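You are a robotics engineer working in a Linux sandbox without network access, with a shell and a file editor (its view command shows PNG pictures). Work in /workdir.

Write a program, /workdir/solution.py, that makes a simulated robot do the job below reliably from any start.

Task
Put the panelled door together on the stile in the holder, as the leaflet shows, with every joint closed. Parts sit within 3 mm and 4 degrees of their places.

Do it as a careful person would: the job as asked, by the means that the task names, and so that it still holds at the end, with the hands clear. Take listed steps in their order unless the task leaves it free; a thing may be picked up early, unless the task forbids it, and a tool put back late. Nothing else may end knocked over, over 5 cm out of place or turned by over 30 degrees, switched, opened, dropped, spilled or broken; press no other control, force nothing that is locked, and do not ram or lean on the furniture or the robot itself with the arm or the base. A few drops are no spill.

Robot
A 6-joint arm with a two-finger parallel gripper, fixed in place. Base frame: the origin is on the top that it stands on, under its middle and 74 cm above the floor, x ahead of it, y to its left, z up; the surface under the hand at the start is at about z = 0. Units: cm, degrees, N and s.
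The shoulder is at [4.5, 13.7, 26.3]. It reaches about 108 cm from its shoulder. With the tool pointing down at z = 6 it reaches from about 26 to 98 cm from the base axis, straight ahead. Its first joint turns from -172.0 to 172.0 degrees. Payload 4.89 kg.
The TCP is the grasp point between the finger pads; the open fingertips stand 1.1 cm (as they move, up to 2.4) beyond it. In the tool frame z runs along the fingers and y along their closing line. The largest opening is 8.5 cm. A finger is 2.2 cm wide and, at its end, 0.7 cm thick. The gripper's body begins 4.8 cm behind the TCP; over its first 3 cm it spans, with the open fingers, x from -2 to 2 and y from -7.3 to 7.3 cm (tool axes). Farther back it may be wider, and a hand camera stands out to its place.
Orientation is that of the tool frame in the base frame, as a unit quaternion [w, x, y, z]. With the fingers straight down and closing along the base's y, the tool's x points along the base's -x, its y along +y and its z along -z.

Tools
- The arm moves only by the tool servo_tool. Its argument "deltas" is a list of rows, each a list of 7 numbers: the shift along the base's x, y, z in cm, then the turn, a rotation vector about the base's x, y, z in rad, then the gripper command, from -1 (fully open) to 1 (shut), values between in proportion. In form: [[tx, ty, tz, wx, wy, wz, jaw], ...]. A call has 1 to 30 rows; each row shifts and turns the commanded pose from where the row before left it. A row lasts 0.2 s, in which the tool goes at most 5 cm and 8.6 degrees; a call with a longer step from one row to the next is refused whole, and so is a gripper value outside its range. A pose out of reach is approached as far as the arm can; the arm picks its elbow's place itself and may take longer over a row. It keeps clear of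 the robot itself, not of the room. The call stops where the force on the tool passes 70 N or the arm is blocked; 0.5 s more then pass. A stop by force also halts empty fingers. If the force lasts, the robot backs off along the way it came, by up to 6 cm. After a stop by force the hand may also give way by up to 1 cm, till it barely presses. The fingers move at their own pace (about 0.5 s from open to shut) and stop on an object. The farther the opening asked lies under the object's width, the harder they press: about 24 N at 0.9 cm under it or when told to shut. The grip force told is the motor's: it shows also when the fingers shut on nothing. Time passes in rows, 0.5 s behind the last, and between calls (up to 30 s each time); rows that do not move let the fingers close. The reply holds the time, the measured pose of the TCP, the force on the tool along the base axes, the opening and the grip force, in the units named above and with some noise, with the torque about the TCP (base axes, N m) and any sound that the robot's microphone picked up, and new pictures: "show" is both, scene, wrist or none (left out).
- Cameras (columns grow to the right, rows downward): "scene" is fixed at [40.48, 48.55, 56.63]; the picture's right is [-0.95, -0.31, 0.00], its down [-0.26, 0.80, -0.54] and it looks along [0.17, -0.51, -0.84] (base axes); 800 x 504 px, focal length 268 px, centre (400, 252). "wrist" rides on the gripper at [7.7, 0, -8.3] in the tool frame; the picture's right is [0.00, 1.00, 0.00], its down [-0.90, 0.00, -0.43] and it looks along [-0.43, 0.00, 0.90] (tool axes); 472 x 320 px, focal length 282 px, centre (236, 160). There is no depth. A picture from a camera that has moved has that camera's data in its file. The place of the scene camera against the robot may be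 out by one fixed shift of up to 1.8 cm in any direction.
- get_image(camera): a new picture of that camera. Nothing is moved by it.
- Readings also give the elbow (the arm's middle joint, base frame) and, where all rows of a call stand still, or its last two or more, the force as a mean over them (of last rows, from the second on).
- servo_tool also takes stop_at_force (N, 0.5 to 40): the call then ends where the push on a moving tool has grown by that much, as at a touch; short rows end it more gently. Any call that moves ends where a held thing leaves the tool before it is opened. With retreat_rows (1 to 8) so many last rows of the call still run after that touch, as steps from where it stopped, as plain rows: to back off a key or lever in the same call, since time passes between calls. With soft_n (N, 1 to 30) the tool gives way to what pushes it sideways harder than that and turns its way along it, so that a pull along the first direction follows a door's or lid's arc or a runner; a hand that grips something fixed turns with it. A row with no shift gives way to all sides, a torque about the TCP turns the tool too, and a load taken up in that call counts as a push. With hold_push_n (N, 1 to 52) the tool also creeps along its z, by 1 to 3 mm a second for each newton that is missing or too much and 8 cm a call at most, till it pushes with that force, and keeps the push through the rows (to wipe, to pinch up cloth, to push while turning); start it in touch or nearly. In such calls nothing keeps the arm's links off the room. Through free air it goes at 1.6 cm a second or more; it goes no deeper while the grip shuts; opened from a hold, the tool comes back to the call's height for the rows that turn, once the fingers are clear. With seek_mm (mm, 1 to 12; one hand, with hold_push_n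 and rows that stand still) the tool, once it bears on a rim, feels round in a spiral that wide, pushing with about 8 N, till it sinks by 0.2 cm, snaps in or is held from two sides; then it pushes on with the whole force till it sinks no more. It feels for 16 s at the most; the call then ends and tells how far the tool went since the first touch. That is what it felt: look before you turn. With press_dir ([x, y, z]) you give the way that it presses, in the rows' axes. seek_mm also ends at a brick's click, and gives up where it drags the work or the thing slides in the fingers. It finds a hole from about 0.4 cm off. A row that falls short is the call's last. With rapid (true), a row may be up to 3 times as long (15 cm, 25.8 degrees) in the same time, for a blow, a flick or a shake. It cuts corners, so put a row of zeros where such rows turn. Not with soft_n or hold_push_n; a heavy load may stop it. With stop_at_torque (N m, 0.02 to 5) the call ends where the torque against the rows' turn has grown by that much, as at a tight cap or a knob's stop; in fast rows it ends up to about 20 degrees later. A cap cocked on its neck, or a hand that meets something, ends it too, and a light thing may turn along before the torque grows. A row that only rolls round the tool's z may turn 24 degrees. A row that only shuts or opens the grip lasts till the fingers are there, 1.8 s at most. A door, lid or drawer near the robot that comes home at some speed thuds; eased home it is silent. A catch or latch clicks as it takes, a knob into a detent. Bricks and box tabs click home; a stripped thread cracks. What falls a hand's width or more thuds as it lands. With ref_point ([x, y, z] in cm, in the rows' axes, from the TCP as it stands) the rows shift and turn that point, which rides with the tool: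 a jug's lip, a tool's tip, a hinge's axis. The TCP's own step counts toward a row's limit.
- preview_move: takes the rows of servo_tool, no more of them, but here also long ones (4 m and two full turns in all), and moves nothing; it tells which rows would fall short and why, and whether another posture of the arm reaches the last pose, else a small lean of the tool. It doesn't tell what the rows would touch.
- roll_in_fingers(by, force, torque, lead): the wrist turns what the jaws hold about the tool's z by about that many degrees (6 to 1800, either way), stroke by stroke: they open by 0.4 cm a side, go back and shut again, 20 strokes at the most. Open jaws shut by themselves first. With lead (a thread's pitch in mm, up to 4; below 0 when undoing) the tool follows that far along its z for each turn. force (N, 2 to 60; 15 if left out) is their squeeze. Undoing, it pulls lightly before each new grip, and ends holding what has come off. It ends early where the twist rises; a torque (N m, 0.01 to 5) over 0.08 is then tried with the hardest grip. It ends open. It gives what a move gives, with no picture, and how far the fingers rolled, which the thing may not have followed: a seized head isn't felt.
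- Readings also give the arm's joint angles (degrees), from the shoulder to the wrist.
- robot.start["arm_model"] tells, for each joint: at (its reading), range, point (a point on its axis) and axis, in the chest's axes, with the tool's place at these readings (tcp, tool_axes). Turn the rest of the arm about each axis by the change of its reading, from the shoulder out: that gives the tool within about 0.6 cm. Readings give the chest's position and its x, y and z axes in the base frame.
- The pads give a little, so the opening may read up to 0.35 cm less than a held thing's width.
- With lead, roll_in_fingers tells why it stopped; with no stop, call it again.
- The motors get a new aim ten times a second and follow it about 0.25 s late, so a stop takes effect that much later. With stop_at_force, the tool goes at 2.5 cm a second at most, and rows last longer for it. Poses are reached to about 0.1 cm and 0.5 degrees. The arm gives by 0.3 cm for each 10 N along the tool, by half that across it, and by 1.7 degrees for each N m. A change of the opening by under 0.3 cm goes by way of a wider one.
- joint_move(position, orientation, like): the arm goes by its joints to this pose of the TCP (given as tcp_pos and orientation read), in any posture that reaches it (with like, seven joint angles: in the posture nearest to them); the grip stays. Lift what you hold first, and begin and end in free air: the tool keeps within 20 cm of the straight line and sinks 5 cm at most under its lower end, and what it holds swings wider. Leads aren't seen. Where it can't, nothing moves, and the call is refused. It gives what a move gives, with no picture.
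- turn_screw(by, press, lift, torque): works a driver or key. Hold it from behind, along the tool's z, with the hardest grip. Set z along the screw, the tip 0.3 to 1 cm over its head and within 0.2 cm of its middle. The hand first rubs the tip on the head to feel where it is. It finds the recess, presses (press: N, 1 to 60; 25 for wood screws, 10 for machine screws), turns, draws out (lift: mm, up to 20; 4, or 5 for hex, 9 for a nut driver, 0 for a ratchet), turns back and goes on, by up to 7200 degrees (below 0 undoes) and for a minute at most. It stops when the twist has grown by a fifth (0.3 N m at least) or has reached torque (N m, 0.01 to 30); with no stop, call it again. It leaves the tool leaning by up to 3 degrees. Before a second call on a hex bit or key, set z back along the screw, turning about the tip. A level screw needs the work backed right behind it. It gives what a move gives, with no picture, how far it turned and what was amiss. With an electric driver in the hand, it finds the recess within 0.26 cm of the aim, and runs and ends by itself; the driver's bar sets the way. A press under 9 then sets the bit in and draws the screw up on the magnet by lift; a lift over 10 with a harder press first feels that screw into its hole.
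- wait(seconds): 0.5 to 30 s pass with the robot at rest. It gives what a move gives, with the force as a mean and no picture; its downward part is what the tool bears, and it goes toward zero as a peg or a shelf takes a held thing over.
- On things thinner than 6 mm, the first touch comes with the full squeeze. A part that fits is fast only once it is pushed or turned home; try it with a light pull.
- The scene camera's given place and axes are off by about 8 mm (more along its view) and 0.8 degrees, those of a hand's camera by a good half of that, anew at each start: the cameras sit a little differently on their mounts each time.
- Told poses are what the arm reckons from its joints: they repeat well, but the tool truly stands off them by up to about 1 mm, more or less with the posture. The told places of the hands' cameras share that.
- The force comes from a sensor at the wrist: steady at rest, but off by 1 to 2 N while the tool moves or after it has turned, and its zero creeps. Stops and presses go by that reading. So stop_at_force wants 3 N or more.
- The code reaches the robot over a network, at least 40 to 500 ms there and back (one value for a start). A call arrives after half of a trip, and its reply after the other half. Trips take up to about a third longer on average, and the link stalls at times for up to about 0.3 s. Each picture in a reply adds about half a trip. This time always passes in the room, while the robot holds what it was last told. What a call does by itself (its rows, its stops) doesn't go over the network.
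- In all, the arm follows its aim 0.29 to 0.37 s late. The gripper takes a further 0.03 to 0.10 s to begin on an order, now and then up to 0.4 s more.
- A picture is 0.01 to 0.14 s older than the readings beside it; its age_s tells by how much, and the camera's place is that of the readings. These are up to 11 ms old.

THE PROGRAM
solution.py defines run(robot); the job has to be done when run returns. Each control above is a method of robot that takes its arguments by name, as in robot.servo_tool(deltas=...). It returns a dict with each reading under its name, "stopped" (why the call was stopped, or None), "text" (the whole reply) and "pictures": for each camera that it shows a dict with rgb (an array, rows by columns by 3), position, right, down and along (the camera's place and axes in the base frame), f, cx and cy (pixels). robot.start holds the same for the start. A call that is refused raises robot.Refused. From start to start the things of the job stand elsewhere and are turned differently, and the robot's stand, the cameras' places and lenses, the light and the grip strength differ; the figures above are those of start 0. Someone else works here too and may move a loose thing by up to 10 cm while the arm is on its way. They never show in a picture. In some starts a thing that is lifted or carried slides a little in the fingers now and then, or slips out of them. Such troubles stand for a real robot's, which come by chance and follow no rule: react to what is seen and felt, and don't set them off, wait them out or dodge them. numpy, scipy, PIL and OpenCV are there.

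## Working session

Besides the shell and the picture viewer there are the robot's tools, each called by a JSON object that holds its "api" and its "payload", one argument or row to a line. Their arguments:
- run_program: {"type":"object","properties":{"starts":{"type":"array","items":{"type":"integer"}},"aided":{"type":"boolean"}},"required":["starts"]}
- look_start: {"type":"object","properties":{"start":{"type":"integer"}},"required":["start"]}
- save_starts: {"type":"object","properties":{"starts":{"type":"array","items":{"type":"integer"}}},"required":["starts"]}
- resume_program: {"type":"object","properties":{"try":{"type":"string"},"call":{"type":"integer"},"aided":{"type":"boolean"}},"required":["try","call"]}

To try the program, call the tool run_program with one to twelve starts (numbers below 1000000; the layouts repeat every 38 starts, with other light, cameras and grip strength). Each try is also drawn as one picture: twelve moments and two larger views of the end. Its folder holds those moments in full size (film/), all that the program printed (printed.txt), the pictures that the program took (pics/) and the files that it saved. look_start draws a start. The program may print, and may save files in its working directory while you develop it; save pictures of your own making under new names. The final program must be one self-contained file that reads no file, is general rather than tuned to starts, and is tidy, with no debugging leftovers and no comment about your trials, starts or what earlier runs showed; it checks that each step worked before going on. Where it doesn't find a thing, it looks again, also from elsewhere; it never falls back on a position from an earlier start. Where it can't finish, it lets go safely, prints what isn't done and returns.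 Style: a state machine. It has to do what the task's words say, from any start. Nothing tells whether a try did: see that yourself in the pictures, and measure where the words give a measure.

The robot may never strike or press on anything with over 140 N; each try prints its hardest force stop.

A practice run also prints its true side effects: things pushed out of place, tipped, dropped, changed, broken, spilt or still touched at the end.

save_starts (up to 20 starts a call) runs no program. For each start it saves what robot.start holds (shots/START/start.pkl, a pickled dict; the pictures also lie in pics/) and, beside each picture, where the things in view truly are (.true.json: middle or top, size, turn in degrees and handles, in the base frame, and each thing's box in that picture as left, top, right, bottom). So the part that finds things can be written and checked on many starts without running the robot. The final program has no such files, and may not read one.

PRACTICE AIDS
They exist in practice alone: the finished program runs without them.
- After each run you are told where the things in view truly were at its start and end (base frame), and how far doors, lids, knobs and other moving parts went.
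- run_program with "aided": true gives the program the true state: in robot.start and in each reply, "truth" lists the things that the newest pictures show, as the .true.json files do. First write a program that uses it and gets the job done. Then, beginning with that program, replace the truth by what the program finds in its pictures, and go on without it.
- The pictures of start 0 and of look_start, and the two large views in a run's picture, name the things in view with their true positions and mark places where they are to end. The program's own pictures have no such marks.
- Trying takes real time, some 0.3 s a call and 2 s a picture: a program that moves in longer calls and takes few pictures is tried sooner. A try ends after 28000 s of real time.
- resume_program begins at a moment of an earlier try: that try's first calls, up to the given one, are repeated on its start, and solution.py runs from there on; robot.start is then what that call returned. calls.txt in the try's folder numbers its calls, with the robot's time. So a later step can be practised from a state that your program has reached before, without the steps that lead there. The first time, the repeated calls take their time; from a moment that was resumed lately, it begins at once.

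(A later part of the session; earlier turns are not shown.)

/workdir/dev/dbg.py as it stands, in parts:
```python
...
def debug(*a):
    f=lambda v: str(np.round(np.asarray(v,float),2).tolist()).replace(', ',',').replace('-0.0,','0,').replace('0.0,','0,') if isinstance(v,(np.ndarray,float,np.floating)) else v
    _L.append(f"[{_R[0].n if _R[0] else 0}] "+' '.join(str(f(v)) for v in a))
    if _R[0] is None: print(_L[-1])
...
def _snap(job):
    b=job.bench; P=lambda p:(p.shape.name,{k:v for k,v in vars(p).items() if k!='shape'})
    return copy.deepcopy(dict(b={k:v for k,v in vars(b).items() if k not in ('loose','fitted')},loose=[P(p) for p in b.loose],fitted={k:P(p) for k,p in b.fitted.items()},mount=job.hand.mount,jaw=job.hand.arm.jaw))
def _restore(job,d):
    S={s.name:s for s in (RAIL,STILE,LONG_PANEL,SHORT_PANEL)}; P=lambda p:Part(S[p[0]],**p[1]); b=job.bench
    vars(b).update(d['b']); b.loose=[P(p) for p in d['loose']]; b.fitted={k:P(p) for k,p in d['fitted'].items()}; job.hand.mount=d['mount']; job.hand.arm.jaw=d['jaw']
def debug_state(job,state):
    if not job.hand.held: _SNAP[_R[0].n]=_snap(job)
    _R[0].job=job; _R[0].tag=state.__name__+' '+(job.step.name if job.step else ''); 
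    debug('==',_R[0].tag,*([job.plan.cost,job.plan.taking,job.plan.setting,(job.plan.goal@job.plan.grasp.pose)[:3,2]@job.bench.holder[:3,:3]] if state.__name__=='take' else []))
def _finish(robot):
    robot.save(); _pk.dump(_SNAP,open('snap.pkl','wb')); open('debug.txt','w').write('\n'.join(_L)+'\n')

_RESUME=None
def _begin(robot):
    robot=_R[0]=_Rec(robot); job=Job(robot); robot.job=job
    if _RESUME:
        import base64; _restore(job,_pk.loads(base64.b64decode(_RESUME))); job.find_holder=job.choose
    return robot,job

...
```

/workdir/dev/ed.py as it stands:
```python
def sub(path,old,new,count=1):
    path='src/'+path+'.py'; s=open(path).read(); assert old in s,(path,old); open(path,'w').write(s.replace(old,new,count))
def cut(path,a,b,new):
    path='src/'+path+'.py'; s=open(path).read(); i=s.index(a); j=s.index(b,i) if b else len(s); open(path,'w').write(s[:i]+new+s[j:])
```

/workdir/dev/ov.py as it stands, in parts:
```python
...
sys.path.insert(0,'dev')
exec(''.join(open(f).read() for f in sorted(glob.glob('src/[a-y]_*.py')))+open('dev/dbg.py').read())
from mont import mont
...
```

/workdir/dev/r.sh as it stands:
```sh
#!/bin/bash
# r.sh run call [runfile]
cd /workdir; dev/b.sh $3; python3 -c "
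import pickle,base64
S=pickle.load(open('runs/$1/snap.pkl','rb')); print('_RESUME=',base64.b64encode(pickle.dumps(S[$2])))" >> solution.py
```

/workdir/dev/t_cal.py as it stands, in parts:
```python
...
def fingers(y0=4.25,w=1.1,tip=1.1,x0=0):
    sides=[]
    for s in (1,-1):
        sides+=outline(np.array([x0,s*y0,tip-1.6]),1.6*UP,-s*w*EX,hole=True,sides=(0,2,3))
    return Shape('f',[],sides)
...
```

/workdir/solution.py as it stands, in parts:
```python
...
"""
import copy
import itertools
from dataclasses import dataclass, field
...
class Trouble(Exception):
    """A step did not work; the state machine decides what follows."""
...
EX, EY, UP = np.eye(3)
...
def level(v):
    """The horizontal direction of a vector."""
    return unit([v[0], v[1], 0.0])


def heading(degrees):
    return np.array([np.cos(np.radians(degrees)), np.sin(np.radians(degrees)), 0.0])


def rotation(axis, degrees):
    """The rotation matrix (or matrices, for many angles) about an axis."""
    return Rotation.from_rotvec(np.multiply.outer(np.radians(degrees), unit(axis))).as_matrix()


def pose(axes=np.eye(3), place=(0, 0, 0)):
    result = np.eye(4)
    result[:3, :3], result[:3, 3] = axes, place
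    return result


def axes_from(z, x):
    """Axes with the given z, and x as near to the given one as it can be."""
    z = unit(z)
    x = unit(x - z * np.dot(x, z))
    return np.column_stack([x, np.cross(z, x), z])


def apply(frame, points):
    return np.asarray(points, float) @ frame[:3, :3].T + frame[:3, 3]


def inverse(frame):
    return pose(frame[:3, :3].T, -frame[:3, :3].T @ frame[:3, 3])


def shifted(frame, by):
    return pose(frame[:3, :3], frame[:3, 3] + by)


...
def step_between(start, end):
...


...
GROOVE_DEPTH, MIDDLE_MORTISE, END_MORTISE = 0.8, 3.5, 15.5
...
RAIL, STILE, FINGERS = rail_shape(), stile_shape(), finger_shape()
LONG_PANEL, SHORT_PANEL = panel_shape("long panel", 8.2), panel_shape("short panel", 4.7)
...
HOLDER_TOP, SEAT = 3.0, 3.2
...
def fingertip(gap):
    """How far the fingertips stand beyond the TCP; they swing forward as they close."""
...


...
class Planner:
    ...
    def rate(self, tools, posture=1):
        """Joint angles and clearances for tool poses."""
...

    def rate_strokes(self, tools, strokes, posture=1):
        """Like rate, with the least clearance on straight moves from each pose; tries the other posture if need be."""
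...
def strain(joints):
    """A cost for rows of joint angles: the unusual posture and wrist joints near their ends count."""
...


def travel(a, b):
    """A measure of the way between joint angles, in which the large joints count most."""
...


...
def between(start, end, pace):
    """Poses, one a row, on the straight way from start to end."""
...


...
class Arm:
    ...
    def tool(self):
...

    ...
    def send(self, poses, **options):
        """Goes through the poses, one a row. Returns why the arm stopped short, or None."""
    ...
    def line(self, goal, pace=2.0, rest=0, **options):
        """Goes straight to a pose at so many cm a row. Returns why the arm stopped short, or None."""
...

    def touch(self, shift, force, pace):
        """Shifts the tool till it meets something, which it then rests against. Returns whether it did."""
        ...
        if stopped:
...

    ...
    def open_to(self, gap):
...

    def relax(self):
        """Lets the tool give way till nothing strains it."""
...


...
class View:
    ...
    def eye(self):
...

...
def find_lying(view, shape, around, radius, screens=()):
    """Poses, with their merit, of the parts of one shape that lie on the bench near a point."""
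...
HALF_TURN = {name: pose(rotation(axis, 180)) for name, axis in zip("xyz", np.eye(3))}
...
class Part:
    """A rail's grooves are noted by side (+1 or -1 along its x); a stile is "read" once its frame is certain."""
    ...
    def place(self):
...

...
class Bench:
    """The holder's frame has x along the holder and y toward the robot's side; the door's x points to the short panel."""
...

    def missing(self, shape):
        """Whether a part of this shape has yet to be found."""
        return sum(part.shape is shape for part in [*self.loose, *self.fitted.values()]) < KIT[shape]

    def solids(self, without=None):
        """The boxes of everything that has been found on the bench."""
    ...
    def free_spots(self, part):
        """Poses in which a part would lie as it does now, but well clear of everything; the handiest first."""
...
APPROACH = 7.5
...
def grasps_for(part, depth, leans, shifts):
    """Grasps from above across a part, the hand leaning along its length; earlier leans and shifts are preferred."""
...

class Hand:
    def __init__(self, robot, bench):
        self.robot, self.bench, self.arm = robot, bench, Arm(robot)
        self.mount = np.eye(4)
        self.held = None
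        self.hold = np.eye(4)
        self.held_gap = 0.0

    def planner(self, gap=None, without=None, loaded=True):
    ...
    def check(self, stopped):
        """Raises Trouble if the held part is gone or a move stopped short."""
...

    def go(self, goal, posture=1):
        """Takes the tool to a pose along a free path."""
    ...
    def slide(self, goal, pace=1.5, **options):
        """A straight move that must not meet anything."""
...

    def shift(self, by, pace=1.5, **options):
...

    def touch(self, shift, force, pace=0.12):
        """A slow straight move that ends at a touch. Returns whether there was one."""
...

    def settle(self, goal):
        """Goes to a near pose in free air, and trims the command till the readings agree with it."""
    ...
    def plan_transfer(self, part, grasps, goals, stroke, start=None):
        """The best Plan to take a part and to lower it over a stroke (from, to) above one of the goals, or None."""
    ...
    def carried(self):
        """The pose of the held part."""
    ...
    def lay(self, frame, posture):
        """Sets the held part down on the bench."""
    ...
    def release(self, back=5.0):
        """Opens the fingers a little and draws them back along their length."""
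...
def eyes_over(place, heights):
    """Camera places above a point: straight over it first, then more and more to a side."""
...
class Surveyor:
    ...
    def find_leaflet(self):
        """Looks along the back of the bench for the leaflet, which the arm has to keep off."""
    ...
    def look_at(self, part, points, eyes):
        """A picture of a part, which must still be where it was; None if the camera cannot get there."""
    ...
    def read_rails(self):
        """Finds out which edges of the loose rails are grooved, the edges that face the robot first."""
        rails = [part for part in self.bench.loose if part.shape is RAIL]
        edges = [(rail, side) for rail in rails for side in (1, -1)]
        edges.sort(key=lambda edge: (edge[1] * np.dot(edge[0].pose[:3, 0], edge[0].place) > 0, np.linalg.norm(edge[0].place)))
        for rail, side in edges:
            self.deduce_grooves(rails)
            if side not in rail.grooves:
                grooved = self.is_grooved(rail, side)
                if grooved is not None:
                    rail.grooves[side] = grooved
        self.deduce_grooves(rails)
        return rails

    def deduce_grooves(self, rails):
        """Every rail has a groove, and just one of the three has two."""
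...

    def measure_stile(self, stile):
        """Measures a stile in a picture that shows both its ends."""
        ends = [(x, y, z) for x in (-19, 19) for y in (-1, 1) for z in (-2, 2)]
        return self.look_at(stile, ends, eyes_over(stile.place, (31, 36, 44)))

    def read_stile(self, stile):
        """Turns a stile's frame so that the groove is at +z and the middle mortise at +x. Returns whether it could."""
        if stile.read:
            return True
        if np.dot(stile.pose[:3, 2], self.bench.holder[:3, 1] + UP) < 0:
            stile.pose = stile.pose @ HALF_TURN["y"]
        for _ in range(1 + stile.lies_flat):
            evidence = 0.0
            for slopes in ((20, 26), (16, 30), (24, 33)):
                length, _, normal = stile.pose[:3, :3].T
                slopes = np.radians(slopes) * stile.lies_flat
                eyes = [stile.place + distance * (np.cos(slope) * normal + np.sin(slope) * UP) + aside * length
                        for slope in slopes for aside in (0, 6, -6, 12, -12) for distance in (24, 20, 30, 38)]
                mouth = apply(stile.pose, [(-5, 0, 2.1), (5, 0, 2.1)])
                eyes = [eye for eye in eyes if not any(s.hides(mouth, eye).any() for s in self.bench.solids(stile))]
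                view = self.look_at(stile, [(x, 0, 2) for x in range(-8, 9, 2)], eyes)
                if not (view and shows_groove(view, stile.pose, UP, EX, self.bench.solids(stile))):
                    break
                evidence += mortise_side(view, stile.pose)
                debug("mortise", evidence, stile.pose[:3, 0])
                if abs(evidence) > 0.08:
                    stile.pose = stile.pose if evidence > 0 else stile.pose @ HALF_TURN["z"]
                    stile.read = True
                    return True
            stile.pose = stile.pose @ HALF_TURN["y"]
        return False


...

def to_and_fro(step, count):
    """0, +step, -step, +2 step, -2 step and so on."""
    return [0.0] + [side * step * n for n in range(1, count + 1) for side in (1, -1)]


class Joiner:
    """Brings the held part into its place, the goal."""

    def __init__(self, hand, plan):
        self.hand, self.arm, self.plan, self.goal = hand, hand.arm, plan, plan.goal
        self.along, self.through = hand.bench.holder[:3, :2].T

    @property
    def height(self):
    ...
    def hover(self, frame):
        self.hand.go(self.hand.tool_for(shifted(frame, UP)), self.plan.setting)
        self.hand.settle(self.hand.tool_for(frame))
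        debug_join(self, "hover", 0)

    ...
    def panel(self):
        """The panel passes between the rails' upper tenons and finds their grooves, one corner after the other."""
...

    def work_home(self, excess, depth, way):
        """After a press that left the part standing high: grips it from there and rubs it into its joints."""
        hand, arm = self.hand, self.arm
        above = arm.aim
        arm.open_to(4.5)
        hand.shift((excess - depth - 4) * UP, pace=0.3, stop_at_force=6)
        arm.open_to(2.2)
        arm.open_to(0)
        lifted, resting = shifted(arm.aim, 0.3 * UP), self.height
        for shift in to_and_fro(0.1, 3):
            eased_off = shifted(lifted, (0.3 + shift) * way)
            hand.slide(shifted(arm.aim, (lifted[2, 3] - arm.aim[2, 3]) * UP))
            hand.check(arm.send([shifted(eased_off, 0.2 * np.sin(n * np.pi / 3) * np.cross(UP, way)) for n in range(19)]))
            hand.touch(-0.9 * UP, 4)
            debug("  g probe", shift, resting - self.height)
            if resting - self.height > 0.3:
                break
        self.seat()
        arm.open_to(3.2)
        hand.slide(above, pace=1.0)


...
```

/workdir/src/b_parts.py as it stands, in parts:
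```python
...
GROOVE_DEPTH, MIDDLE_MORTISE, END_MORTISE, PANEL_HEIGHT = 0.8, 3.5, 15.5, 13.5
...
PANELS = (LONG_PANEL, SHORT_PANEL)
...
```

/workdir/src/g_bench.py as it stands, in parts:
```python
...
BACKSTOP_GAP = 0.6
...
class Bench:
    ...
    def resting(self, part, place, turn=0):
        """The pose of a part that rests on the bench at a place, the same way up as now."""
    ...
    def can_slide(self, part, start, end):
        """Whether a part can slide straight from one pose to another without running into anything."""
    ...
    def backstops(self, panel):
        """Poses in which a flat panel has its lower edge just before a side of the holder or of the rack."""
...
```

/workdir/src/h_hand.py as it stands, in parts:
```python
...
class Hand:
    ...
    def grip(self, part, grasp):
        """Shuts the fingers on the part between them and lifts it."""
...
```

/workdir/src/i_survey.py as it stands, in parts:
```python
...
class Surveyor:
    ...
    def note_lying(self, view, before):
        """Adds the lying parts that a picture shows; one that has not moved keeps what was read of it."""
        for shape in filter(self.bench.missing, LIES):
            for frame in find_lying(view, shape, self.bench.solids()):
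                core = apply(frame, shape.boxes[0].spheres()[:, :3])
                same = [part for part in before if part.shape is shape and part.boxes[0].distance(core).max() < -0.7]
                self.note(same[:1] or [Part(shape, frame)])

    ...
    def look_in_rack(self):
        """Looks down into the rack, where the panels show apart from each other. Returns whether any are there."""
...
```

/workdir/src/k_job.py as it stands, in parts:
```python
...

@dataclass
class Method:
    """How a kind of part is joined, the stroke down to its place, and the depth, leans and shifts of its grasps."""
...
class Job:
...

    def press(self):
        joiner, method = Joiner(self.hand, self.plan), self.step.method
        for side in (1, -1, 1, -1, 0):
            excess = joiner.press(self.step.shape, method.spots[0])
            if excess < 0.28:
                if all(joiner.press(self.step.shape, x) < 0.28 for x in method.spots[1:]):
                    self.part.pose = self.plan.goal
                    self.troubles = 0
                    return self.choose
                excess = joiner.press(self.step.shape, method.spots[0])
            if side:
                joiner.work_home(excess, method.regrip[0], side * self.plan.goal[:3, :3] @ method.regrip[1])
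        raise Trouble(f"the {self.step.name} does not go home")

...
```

```bash
cd /workdir && git --version >/dev/null 2>&1; mv src/k_job.py src/l_job.py; cat > src/k_rescue.py <<'E'
# ---------------------------------------------------------------------------------------------
# Getting at parts that lie badly
# ---------------------------------------------------------------------------------------------

ANY_GRASP = {RAIL: ((1.75, 0.8), to_and_fro(15, 3), to_and_fro(2.3, 2)),
             STILE: ((1.75, 0.8), to_and_fro(15, 3), to_and_fro(2.6, 3))}
DRAG_GAP, SCOOP_GAP, SCOOP_SLOPE = 7.5, 5.5, 60


def length_of(part):
    return EX if part.shape is STILE else UP


def remoteness(start, end):
    """A measure of the way between two poses, in which 4 degrees count as much as 1 cm."""
    return np.linalg.norm(step_between(start, end) * [1, 1, 1, 14, 14, 14])


class Rescuer:
    def __init__(self, hand):
        self.hand, self.arm, self.bench = hand, hand.arm, hand.bench

    def relay(self, part, useful=lambda spot: True, roll=0):
        """Takes a rail or stile to an open spot within easy reach; rolled by 45 degrees, it comes to lie flat there.

        Returns whether there was a way to do so.
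        """
        def awkwardness(spot):
            pointing = abs(spot[:3, :3] @ length_of(part) @ level(spot[:3, 3]))
            return abs(np.linalg.norm(spot[:2, 3]) - 55) / 10 - 2 * pointing + np.linalg.norm(spot[:3, 3] - part.place) / 30

        grasps = grasps_for(part, *ANY_GRASP[part.shape])
        spots = [spot for spot in self.bench.free_spots(part, 6, 180) if remoteness(spot, part.pose) > 8]
        for spot in sorted(spots, key=awkwardness)[:40]:
            goal = spot @ pose(rotation(length_of(part), roll))
            plan = self.hand.plan_transfer(part, grasps, [goal], (APPROACH, 0))
            if plan and useful(spot):
                self.hand.take(part, plan)
                self.hand.lay(goal)
                return True
        return False

    def drag(self, part, goal):
        """Presses on a part with the fingertips and draws it over the bench. Returns whether there was a way to do so."""
        hand, arm, start = self.hand, self.arm, self.bench.resting(part, part.place)
        if not self.bench.can_slide(part, start, goal):
            return False
        planner, across = hand.planner(DRAG_GAP, without=part), np.cross(part.up, length_of(part))
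        way = [shifted(frame, (part.place[2] - start[2, 3]) * UP) for frame in [start] + between(start, goal, 2)]
        way = np.array([shifted(way[0], 5 * UP), *way, goal, shifted(goal, 6 * UP)])
        for lean, ahead in itertools.product(to_and_fro(15, 3), (across, -across)):
            tools = way @ pressing(part.half_height * part.up, part.up, ahead, lean, DRAG_GAP)
            joints, room = planner.rate(tools)
            if room.min() > 0.3 and np.abs(np.diff(joints, axis=0)).max() < 45:
                arm.open_to(DRAG_GAP)
                hand.go(tools[0])
                hand.touch(-7 * UP, 3, pace=0.2)
                rows = between(arm.aim, shifted(tools[-2], (arm.aim[2, 3] - tools[-2, 2, 3]) * UP), 0.3)
                for first in range(0, len(rows), 30):
                    hand.check(arm.send(rows[first:first + 30], hold_push_n=6, press_dir=[0, 0, -1]))
                    rows = [shifted(row, (arm.tool[2, 3] - row[2, 3]) * UP) for row in rows]
                    arm.aim = shifted(arm.aim, (arm.tool[2, 3] - arm.aim[2, 3]) * UP)
                hand.shift(6 * UP)
                return True
        return False

    def drag_clear(self, part):
        """Draws a part into the open. Returns whether there was a way to do so."""
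        spots = [spot for spot in self.bench.free_spots(part, 3, 15) if remoteness(spot, part.pose) > 5]
        return any(self.drag(part, spot) for spot in spots[:80])

    def scoop_way(self, spot, grasp):
        """Tool poses that wedge the lower finger under a panel at a backstop and tilt it up; and the tilted pose."""
        out = spot[:3, 2]
        foot = spot[:3, 3] - (PANEL_HEIGHT / 2 + BACKSTOP_GAP) * out - 0.7 * UP

        def at(radius, slope):
            return foot + radius * heading(slope)[:2] @ [out, UP]

        tilted = pose(axes_from(at(1, SCOOP_SLOPE) - foot, spot[:3, 0]), at(PANEL_HEIGHT / 2 + 0.25, SCOOP_SLOPE))
        last = tilted @ grasp.pose
        tip = apply(last, [0, np.copysign(SCOOP_GAP / 2, -last[2, 1]), fingertip(SCOOP_GAP)])
        radius = np.linalg.norm(tip - foot)
        arc = np.linspace((PANEL_HEIGHT - 1.2, 1.7), (radius, np.degrees(np.arcsin((tip - foot)[2] / radius))), 40)
        return np.array([shifted(last, at(*place) - tip) for place in [(PANEL_HEIGHT + 4, 1.2), *arc]]), tilted

    def scoop(self, panel, grasp, way, tilted):
        hand, arm = self.hand, self.arm
        arm.open_to(SCOOP_GAP)
        hand.go(shifted(way[0], 5 * UP))
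        hand.settle(shifted(way[0], UP))
        hand.touch(-2 * UP, 3, pace=0.06)
        hand.shift(0.03 * UP)
        hand.touch(way[1, :3, 3] - way[0, :3, 3], 12, pace=0.15)
        hand.check(arm.send(between(arm.aim, way[6], 0.2) + list(way[7:])))
        panel.pose = tilted
        hand.grip(panel, grasp)

    def raise_panel(self, panel, goals, stroke):
        """A flat panel is too wide for the fingers. If it lies at a backstop, it is tilted up and gripped, and the
        Plan to set it is returned; else it is drawn toward one."""
        planner = self.hand.planner(SCOOP_GAP, without=panel)
        grasps = grasps_for(Part(panel.shape, np.eye(4)), (5,), (0,), (0,))
        options = [(panel.pose @ turn, spot) for turn in (np.eye(4), *HALF_TURN.values()) for spot in self.bench.backstops(panel)]
        options = [(start, spot) for start, spot in options if start[2, 1] * spot[2, 1] > 0 and start[:3, 2] @ spot[:3, 2] > 0]
        for (start, spot), grasp in itertools.product(sorted(options, key=lambda option: remoteness(*option)), grasps):
            way, tilted = self.scoop_way(spot, grasp)
            joints, room = planner.rate([shifted(tool, 0.5 * UP) for tool in way[::4]] + [shifted(way[0], 5 * UP)])
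            if room.min() < 0 or np.ptp(joints[:, 5]) > 90:
                continue
            panel.pose, plan = start, self.hand.plan_transfer(panel, [grasp], goals, stroke, tilted)
            debug("backstop", spot[:3, 3], remoteness(start, spot), bool(plan))
            if plan and remoteness(start, spot) < 2.8:
                self.scoop(panel, grasp, *self.scoop_way(shifted(spot, apply(inverse(spot), panel.place)[0] * spot[:3, 0]), grasp))
                return plan
            if plan and self.drag(panel, spot):
                return None
        if not self.drag_clear(panel):
            raise Trouble(f"the arm cannot get at the {panel.shape.name}")
        return None


E
python3 - <<'E'
exec(open('dev/ed.py').read())
sub('i_survey','''            for frame in find_lying(view, shape, self.bench.solids()):
''','''            for frame in find_lying(view, shape, self.bench.solids()):
                frame[2, 3] += self.bench.holder[2, 3]
''')
cut('j_join','def to_and_fro','class Joiner','')
sub('a_head','def rotation(','''def to_and_fro(step, count):
    """0, +step, -step, +2 step, -2 step and so on."""
    return [0.0] + [side * step * n for n in range(1, count + 1) for side in (1, -1)]


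def rotation(''')
sub('h_hand','class Hand:','''def pressing(point, up, ahead, lean, gap):
    """The tool pose in which the fingertips' lowest edge is at a point, with the hand leaning by so many degrees."""
    cos, sin, _ = heading(lean)
    return pose(axes_from(sin * ahead - cos * up, ahead), point) @ pose(place=(1.1 * np.sign(lean), 0, -fingertip(gap)))


class Hand:''')
sub('j_join','''    def __init__(self, hand, plan):
        self.hand, self.arm, self.plan, self.goal = hand, hand.arm, plan, plan.goal''','''    def __init__(self, hand, goal, posture=1):
        self.hand, self.arm, self.goal, self.posture = hand, hand.arm, goal, posture''')
sub('j_join','self.plan.setting','self.posture')
cut('j_join','    def press(','    def work_home','''    def press(self, shape, x, start=4):
        """Presses on the top of the set part with shut fingertips. Returns how far it stands above its place there."""
        hand, arm = self.hand, self.arm
        top = apply(self.goal, x * EX) + max(part.half[2] for part in shape.boxes) * UP
        leans, sides = np.array(list(itertools.product(to_and_fro(15, 3), (1, -1)))).T
        tools = np.array([pressing(top + start * UP, UP, side * self.along, lean, 0) for lean, side in zip(leans, sides)])
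        arm.open_to(0)
        joints, room = hand.planner().rate_strokes(tools, [(2 - start) * UP])
        cost = np.where(room < 0, np.inf, np.abs(leans) / 4 + travel(arm.joints, joints) / 60 + strain(joints))
        if np.isinf(cost.min()):
            raise Trouble(f"the top of the {shape.name} is out of reach")
        above = tools[cost.argmin()]
        hand.go(above, np.sign(joints[cost.argmin(), 4]))
        hand.settle(above)
        hand.touch(-(start + 1.5) * UP, 15, pace=0.2)
        excess = self.height - above[2, 3] + start
        debug("press", x, excess, leans[cost.argmin()])
        hand.slide(above)
        return excess

''')
cut('l_job','@dataclass\nclass Method',None,'''ATTEMPTS = 9
HOME = (-0.5, 0.28)  # how far above its place the top of a part may be felt


@dataclass
class Method:
    """How a kind of part is joined."""
    join: callable
    stroke: tuple  # from and to which height above its place it is lowered
    grasps: tuple  # the depths, leans and shifts of its grasps
    press_at: tuple  # where along it the fingertips press it home
    regrip: tuple  # how deep it is gripped again if it stands high, and along which axis it is then worked


@dataclass
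class Step:
    """One part of the leaflet, with its place in the door's frame and the half turns that it may have there."""
    name: str
    shape: Shape
    place: tuple
    turns: str
    method: Method


STILE_LEANS = (0, 15, -15, 30, -30, 38, 45, 52)
RAIL_LEANS = (45, 37, 53, 30, 60, 22, 15, -30, -22, -15)
INTO_HOLDER = Method(Joiner.first_stile, (7, 0), ((1.75,), STILE_LEANS, (0, 2, -2, 5, -5, 8, -8)), (0, 15, -15), (1.5, EX))
INTO_MORTISE = Method(Joiner.rail, (5, 0), ((1.75,), RAIL_LEANS, (0, 2, -2)), (0,), (4, EX))
INTO_GROOVES = Method(Joiner.panel, (18, 0), ((5,), (0, 15, -15, 22, 30), (0, 1.5, -1.5)), (0,), (5, EY))
ONTO_TENONS = Method(Joiner.closing_stile, (5, 2.2), ((1.1,), STILE_LEANS, (-2.5, -5, -8, 7.5)),
                     (MIDDLE_MORTISE, END_MORTISE, -END_MORTISE), (2, EX))
STEPS = [
    Step("first stile", STILE, (0, 0, 0), "-", INTO_HOLDER),
    Step("middle rail", RAIL, (MIDDLE_MORTISE, 0, 8), "-xyz", INTO_MORTISE),
    Step("end rail by the short panel", RAIL, (END_MORTISE, 0, 8), "yz", INTO_MORTISE),
    Step("end rail by the long panel", RAIL, (-END_MORTISE, 0, 8), "-x", INTO_MORTISE),
    Step("long panel", LONG_PANEL, (-6, 0, 7.95), "-z", INTO_GROOVES),
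    Step("short panel", SHORT_PANEL, (9.5, 0, 7.95), "-z", INTO_GROOVES),
    Step("closing stile", STILE, (0, 0, 16), "x", ONTO_TENONS),
]


class Job:
    """A state machine. Each state is a method that returns the next one; Trouble in a state leads to recover.

    find_holder -> survey -> choose -> take -> join -> press -> choose ... -> withdraw
    Parts that lie badly go from choose through rearrange or scoop, and back to survey.
    """

    def __init__(self, robot):
        self.bench = Bench()
        self.hand = Hand(robot, self.bench)
        self.surveyor, self.rescuer = Surveyor(self.hand), Rescuer(self.hand)
        self.step = self.part = self.plan = None
        self.origins = {}
        self.checked = set()
        self.attempts = collections.Counter()

    def run(self):
        state = self.find_holder
        while state:
            debug_state(self, state)
            try:
                state = state()
            except Trouble as trouble:
                print(f"{state.__name__}: {trouble}")
                debug("TROUBLE", trouble)
                state = None if state == self.withdraw else self.again(self.recover)
        left = [step.name for step in STEPS if step.name not in self.checked]
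        print(f"Not done: {', '.join(left)}." if left else "The door is together, and every joint was felt closed.")

    def again(self, state):
        """The given state, unless the next part has taken too many attempts."""
        self.attempts[len(self.bench.fitted)] += 1
        return state if self.attempts[len(self.bench.fitted)] < ATTEMPTS else self.withdraw

    @property
    def goals(self):
        bench = self.bench
        door = shifted(bench.holder @ HALF_TURN["z"], SEAT * UP) if bench.door is None else bench.door
        return [door @ pose(place=self.step.place) @ HALF_TURN.get(turn, np.eye(4)) for turn in self.step.turns]

    def plan_for(self, part, start=None):
        method = self.step.method
        return self.hand.plan_transfer(part, grasps_for(part, *method.grasps), self.goals, method.stroke, start)

    def candidates(self):
        """The loose parts that are, or may be, the one for this step, each read as far as it can be."""
        step, surveyor = self.step, self.surveyor
        if step.shape is RAIL:
            twin = step.name == "middle rail"
            return [rail for rail in surveyor.read_rails() if not rail.read or rail.grooves[-1] == twin]
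        if step.shape is STILE:
            stiles = sorted(self.bench.loose_of(STILE), key=lambda stile: stile.lies_flat)[:1]
            for stile in stiles:
                surveyor.read_stile(stile)
            return stiles
        surveyor.look_in_rack()
        return self.bench.loose_of(step.shape)

    def find_holder(self):
        self.surveyor.find_holder()
        self.surveyor.find_leaflet()
        return self.survey

    def survey(self):
        self.surveyor.survey()
        return self.choose

    def choose(self):
        """Picks the next step of the leaflet, the part for it, and the way to get that part."""
        bench = self.bench
        self.step = next((step for step in STEPS if step.name not in self.checked), None)
        self.part = max((part for part in bench.loose if part.askew), key=lambda part: part.place[2], default=None)
        if self.step is None:
            return self.withdraw
        if self.part:
            return self.rearrange
        if self.step.name in bench.fitted:
            return self.press
        parts = self.candidates()
        if not parts:
            return self.feel_for_part
        self.part = min(parts, key=lambda part: (not part.read, np.linalg.norm(part.place)))
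        if self.part.shape in PANELS and self.part.lies_flat:
            return self.scoop
        options = [(part, self.plan_for(part)) for part in parts if part.read or part.shape in PANELS]
        options = [(part, plan) for part, plan in options if plan]
        if not options:
            return self.rearrange
        self.part, self.plan = min(options, key=lambda option: option[1].cost)
        return self.take

    def rearrange(self):
        """Moves a part that lies askew, cannot be read or cannot be taken straight to the door."""
        part, rescuer = self.part, self.rescuer
        if part.shape in PANELS:
            moved = part.askew and rescuer.drag_clear(part)
        elif part.shape is STILE and not part.lies_flat and self.bench.fitted:
            moved = rescuer.relay(part, roll=45)
        else:
            moved = rescuer.relay(part, lambda spot: not part.read or self.plan_for(part, spot)) or rescuer.drag_clear(part)
        if not moved:
            raise Trouble(f"the arm cannot get at the {part.shape.name}")
        return self.again(self.survey)

    def scoop(self):
        self.plan = self.rescuer.raise_panel(self.part, self.goals, self.step.method.stroke)
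        return self.join if self.plan else self.again(self.survey)

    def feel_for_part(self):
        """A part that is nowhere to be seen may have slipped into its place."""
        step = self.step
        if step.name in self.origins:
            excess = Joiner(self.hand, self.goals[0]).press(step.shape, 0, start=step.method.stroke[0])
            if excess > HOME[0]:
                self.bench.fitted[step.name] = Part(step.shape, shifted(self.goals[0], excess * UP))
                return self.press
        raise Trouble(f"the {step.name} was not found")

    def take(self):
        self.origins[self.step.name] = self.part.pose
        self.hand.take(self.part, self.plan)
        return self.join

    def join(self):
        self.step.method.join(Joiner(self.hand, self.plan.goal, self.plan.setting))
        self.bench.fitted[self.step.name] = Part(self.step.shape, shifted(self.plan.goal, UP))
        return self.press

    def press(self):
        """Presses the set part home, and feels by its height that its joints are closed."""
        bench, step, goal = self.bench, self.step, self.goals[0]
        joiner, (first, *others), (depth, axis) = Joiner(self.hand, goal), step.method.press_at, step.method.regrip
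        for side in (1, -1, 1, -1, 0):
            excess = joiner.press(step.shape, first)
            if excess < HOME[0]:
                del bench.fitted[step.name]
                raise Trouble(f"the {step.name} is not in its place")
            if excess < HOME[1] and all(HOME[0] < joiner.press(step.shape, x) < HOME[1] for x in others):
                bench.fitted[step.name].pose = goal
                return self.accept
            if side and excess >= HOME[1]:
                joiner.work_home(excess, depth, side * goal[:3, :3] @ axis)
        raise Trouble(f"the {step.name} does not go home")

    def accept(self):
        """Ticks off a step. The first stile, as it is seen in the holder, gives the places of all other parts."""
        if self.step is STEPS[0]:
            stile = self.bench.fitted[self.step.name]
            self.surveyor.read_stile(stile)
            if not stile.read:
                raise Trouble("the stile in the holder cannot be read")
            self.bench.door = stile.pose
        self.checked.add(self.step.name)
        self.hand.tried.clear()
        return self.choose

    def put_back(self):
        """Lifts the held part clear of the door and lays it where it came from, or in the open."""
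        hand, part = self.hand, self.hand.held
        hand.arm.relax()
        clear = self.goals[0][2, 3] + self.step.method.stroke[0] + 2
        hand.shift(max(clear - hand.carried[2, 3], 1) * UP, pace=0.5)
        origin = self.origins[self.step.name] if part.shape in PANELS else part.pose
        hand.lay(next(iter(self.bench.free_spots(part, 3, 15)), origin) if part.askew else origin)

    def recover(self):
        """Frees the hand, and looks over the bench again."""
        hand, arm = self.hand, self.hand.arm
        if hand.held:
            self.put_back()
        elif arm.jaw > -1:
            arm.open_to(arm.gap + 1)
            hand.shift(6 * UP)
        return self.survey if self.bench.holder is not None else self.find_holder

    def withdraw(self):
        """Sets down whatever is still held, and takes the hand up and away."""
        hand = self.hand
        if hand.held:
            with contextlib.suppress(Trouble):
                self.put_back()
        if hand.held:
            hand.touch(-hand.carried[2, 3] * UP, 5, pace=0.3)
            hand.release()
        hand.arm.open_to(max(hand.arm.gap + 1, 3))
        hand.arm.line(shifted(hand.arm.aim, np.clip(40 - hand.arm.aim[2, 3], 0, 15) * UP))


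def run(robot):
    Job(robot).run()
''')
sub('a_head','import copy\n','import collections\nimport contextlib\nimport copy\n')
sub('g_bench','    def missing(','''    def loose_of(self, shape):
        return [part for part in self.loose if part.shape is shape]

    def missing(''')
sub('i_survey','rails = [part for part in self.bench.loose if part.shape is RAIL]','rails = self.bench.loose_of(RAIL)')
sub('i_survey','''        self.deduce_grooves(rails)
        return rails''','''        self.deduce_grooves(rails)
        for rail in rails:
            if rail.read and not rail.grooves[1]:
                rail.pose, rail.grooves = rail.pose @ HALF_TURN["y"], {1: True, -1: False}
        return rails''')
sub('i_survey','"""Finds out which edges of the loose rails are grooved, the edges that face the robot first."""','"""Finds out which edges of the loose rails are grooved, and turns their frames so that +x is one of them."""')
cut('i_survey','    def measure_stile','        if np.dot(stile.pose[:3, 2]','''    def read_stile(self, stile):
        """Finds out which way round a stile is, then measures it in a picture that shows both its ends."""
        stile.read = stile.read or self.orient_stile(stile)
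        ends = [(x, y, z) for x in (-19, 19) for y in (-1, 1) for z in (-2, 2)]
        self.look_at(stile, ends, eyes_over(stile.place, (31, 36, 44)))

    def orient_stile(self, stile):
        """Turns a stile's frame so that the groove is at +z and the middle mortise at +x. Returns whether it could."""
''')
sub('i_survey','''                    stile.read = True
''','')
sub('i_survey','''            stile.pose = stile.pose @ HALF_TURN["y"]
        return False''','''            if stile.lies_flat:
                stile.pose = stile.pose @ HALF_TURN["y"]
        return False''')
E
python3 - <<'E'
s=open('dev/dbg.py').read()
s=s.replace("mount=job.hand.mount,jaw=job.hand.arm.jaw))","mount=job.hand.mount,jaw=job.hand.arm.jaw,checked=job.checked,origins=job.origins))")
s=s.replace("job.hand.arm.jaw=d['jaw']","job.hand.arm.jaw=d['jaw']; job.checked=d.get('checked',set(b.fitted)); job.origins=d.get('origins',{})")
s=s.replace("job.find_holder=job.choose","job.find_holder=getattr(job,_AT)").replace("_RESUME=None","_RESUME=None; _AT='choose'")
s=s.replace("def _finish(robot):","""def debug_where(name):
    debug('  truth',*[(t['name'][:5],t['centre'],t['yaw'],t['tilt']) for t in _R[0].truth or [] if name in t['name'] and t['centre'][2]<10])
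def _finish(robot):""")
open('dev/dbg.py','w').write(s)
s=open('dev/r.sh').read()
s+='''[ -n "$AT" ] && echo "_AT='$AT'" >> solution.py; true\n'''
open('dev/r.sh','w').write(s)
E
AT=survey dev/r.sh 032_start12 356; python3 -m pyflakes solution.py 2>&1 | head
```

```text
python3.13: No module named pyflakes
```

{"api": "resume_program", "payload": {
  "try": "036_start12",
  "call": 363,
  "aided": true
}}

```text
start 12: the program ran to its end; ended at 1366 s after 218 calls; force stops 0; side effects: none; picture: runs/039_start12/film.png
truly, at the start (base frame, cm): door stile middle [43.7, 20.1, 1.0], turned -134.0 degrees; end rail middle [65.5, 29.8, 1.0], turned -129.0 degrees; end rail middle [71.5, 47.5, 1.0], turned -130.0 degrees; twin-grooved rail middle [70.5, 38.4, 1.0], turned -132.0 degrees; long walnut panel middle [27.2, -14.5, 8.6], turned -135.0 degrees; short walnut panel middle [20.9, -8.1, 8.6], turned -135.0 degrees; door stile middle [49.0, 4.7, 2.0], turned -132.0 degrees
truly, at the end (base frame, cm): door stile middle [43.7, 20.1, 1.0], turned -134.0 degrees; end rail middle [58.3, 23.0, 11.2], turned -136.0 degrees; end rail middle [36.4, 1.1, 11.2], turned 45.0 degrees; twin-grooved rail middle [44.8, 9.5, 11.2], turned 45.0 degrees; long walnut panel middle [51.5, 16.2, 11.2], turned -135.0 degrees; short walnut panel middle [49.7, -9.1, 0.7], turned -157.0 degrees; door stile middle [47.4, 12.0, 3.2], turned -135.0 degrees
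scoop: stopped in row 2: the held thing left the tool; the commanded pose is now the measured one
scoop: stopped in row 3: the held thing left the tool; the commanded pose is now the measured one
scoop: stopped in row 3: the held thing left the tool; the commanded pose is now the measured one
scoop: stopped in row 3: the held thing left the tool; the commanded pose is now the measured one
Not done: short panel, closing stile.
```

```bash
cd /workdir; grep -vE '\]   g |agree|\] panel' runs/039_start12/debug.txt | cut -c1-160 | head -70
```

```text
[0] == survey 
[19] fallen short panel 2 0.97 [45.66,-4.75,1.57] [0.1,0.99,-0.11]
[19] parts ('stile', [43.7, 20.1, 0.9]) ('short panel', [45.7, -4.7, 1.6])
[19] == choose 
[19] == rearrange short panel
[25] == survey short panel
[42] fallen short panel 2 1.0 [46.4,-5.81,0.74] [0.04,1.0,-0.0]
[42] parts ('stile', [43.7, 20.1, 0.9]) ('short panel', [46.4, -5.8, 0.6])
[42] == choose short panel
[42] == scoop short panel
[42] backstop [66.34,31.63,0.64] 44.96 True
[42] backstop [66.34,31.63,0.64] 44.96 True
[48] == survey short panel
[65] fallen short panel 2 1.0 [46.01,-9.41,0.62] [0.11,0.99,0.06]
[65] parts ('stile', [43.7, 20.1, 0.9]) ('short panel', [46.0, -9.4, 0.6])
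[65] == choose short panel
[65] == scoop short panel
[65] backstop [66.34,31.63,0.64] 47.2 True
[65] backstop [66.34,31.63,0.64] 47.2 True
[71] EVENT ['stopped in row 2: the held thing left the tool']
[71] TROUBLE stopped in row 2: the held thing left the tool; the commanded pose is now the measured one
[71] == recover short panel
[73] == survey short panel
[90] fallen short panel 2 1.0 [50.83,-10.25,0.24] [0.05,1.0,0.08]
[90] parts ('stile', [43.7, 20.1, 0.9]) ('short panel', [50.8, -10.2, 0.6])
[90] == choose short panel
[90] == scoop short panel
[90] backstop [66.34,31.63,0.64] 46.27 True
[90] backstop [66.34,31.63,0.64] 46.27 True
[96] EVENT ['stopped in row 3: the held thing left the tool']
[96] TROUBLE stopped in row 3: the held thing left the tool; the commanded pose is now the measured one
[96] == recover short panel
[98] == survey short panel
[115] fallen short panel 2 1.0 [47.32,-10.97,0.88] [-0.02,1.0,-0.0]
[115] parts ('stile', [43.7, 20.1, 0.9]) ('short panel', [47.3, -11.0, 0.6])
[115] == choose short panel
[115] == scoop short panel
[115] backstop [66.34,31.63,0.64] 49.16 True
[115] backstop [66.34,31.63,0.64] 49.16 True
[121] == survey short panel
[138] fallen short panel 2 1.0 [48.16,-14.36,0.85] [0.07,1.0,0.04]
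[138] parts ('stile', [43.7, 20.1, 0.9]) ('short panel', [48.2, -14.4, 0.6])
[138] == choose short panel
[138] == scoop short panel
[138] backstop [66.34,31.63,0.64] 52.58 True
[138] backstop [66.34,31.63,0.64] 52.58 True
[144] == survey short panel
[161] fallen short panel 2 1.0 [46.52,-11.8,0.55] [0.07,1.0,0.03]
[161] parts ('stile', [43.7, 20.1, 0.9]) ('short panel', [46.5, -11.8, 0.6])
[161] == choose short panel
[161] == scoop short panel
[161] backstop [66.34,31.63,0.64] 51.41 True
[161] backstop [66.34,31.63,0.64] 51.41 True
[167] EVENT ['stopped in row 3: the held thing left the tool']
[167] TROUBLE stopped in row 3: the held thing left the tool; the commanded pose is now the measured one
[167] == recover short panel
[169] == survey short panel
[186] fallen short panel 2 1.0 [48.11,-14.45,0.59] [0.04,1.0,0.03]
[186] parts ('stile', [43.7, 20.1, 0.9]) ('short panel', [48.1, -14.4, 0.6])
[186] == choose short panel
[186] == scoop short panel
[186] backstop [66.34,31.63,0.64] 53.99 True
[186] backstop [66.34,31.63,0.64] 53.99 True
[192] EVENT ['stopped in row 3: the held thing left the tool']
[192] TROUBLE stopped in row 3: the held thing left the tool; the commanded pose is now the measured one
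[192] == recover short panel
[194] == survey short panel
[211] fallen short panel 2 1.0 [46.77,-11.89,0.77] [0.06,1.0,0.01]
[211] parts ('stile', [43.7, 20.1, 0.9]) ('short panel', [46.8, -11.9, 0.6])
[211] == choose short panel
```

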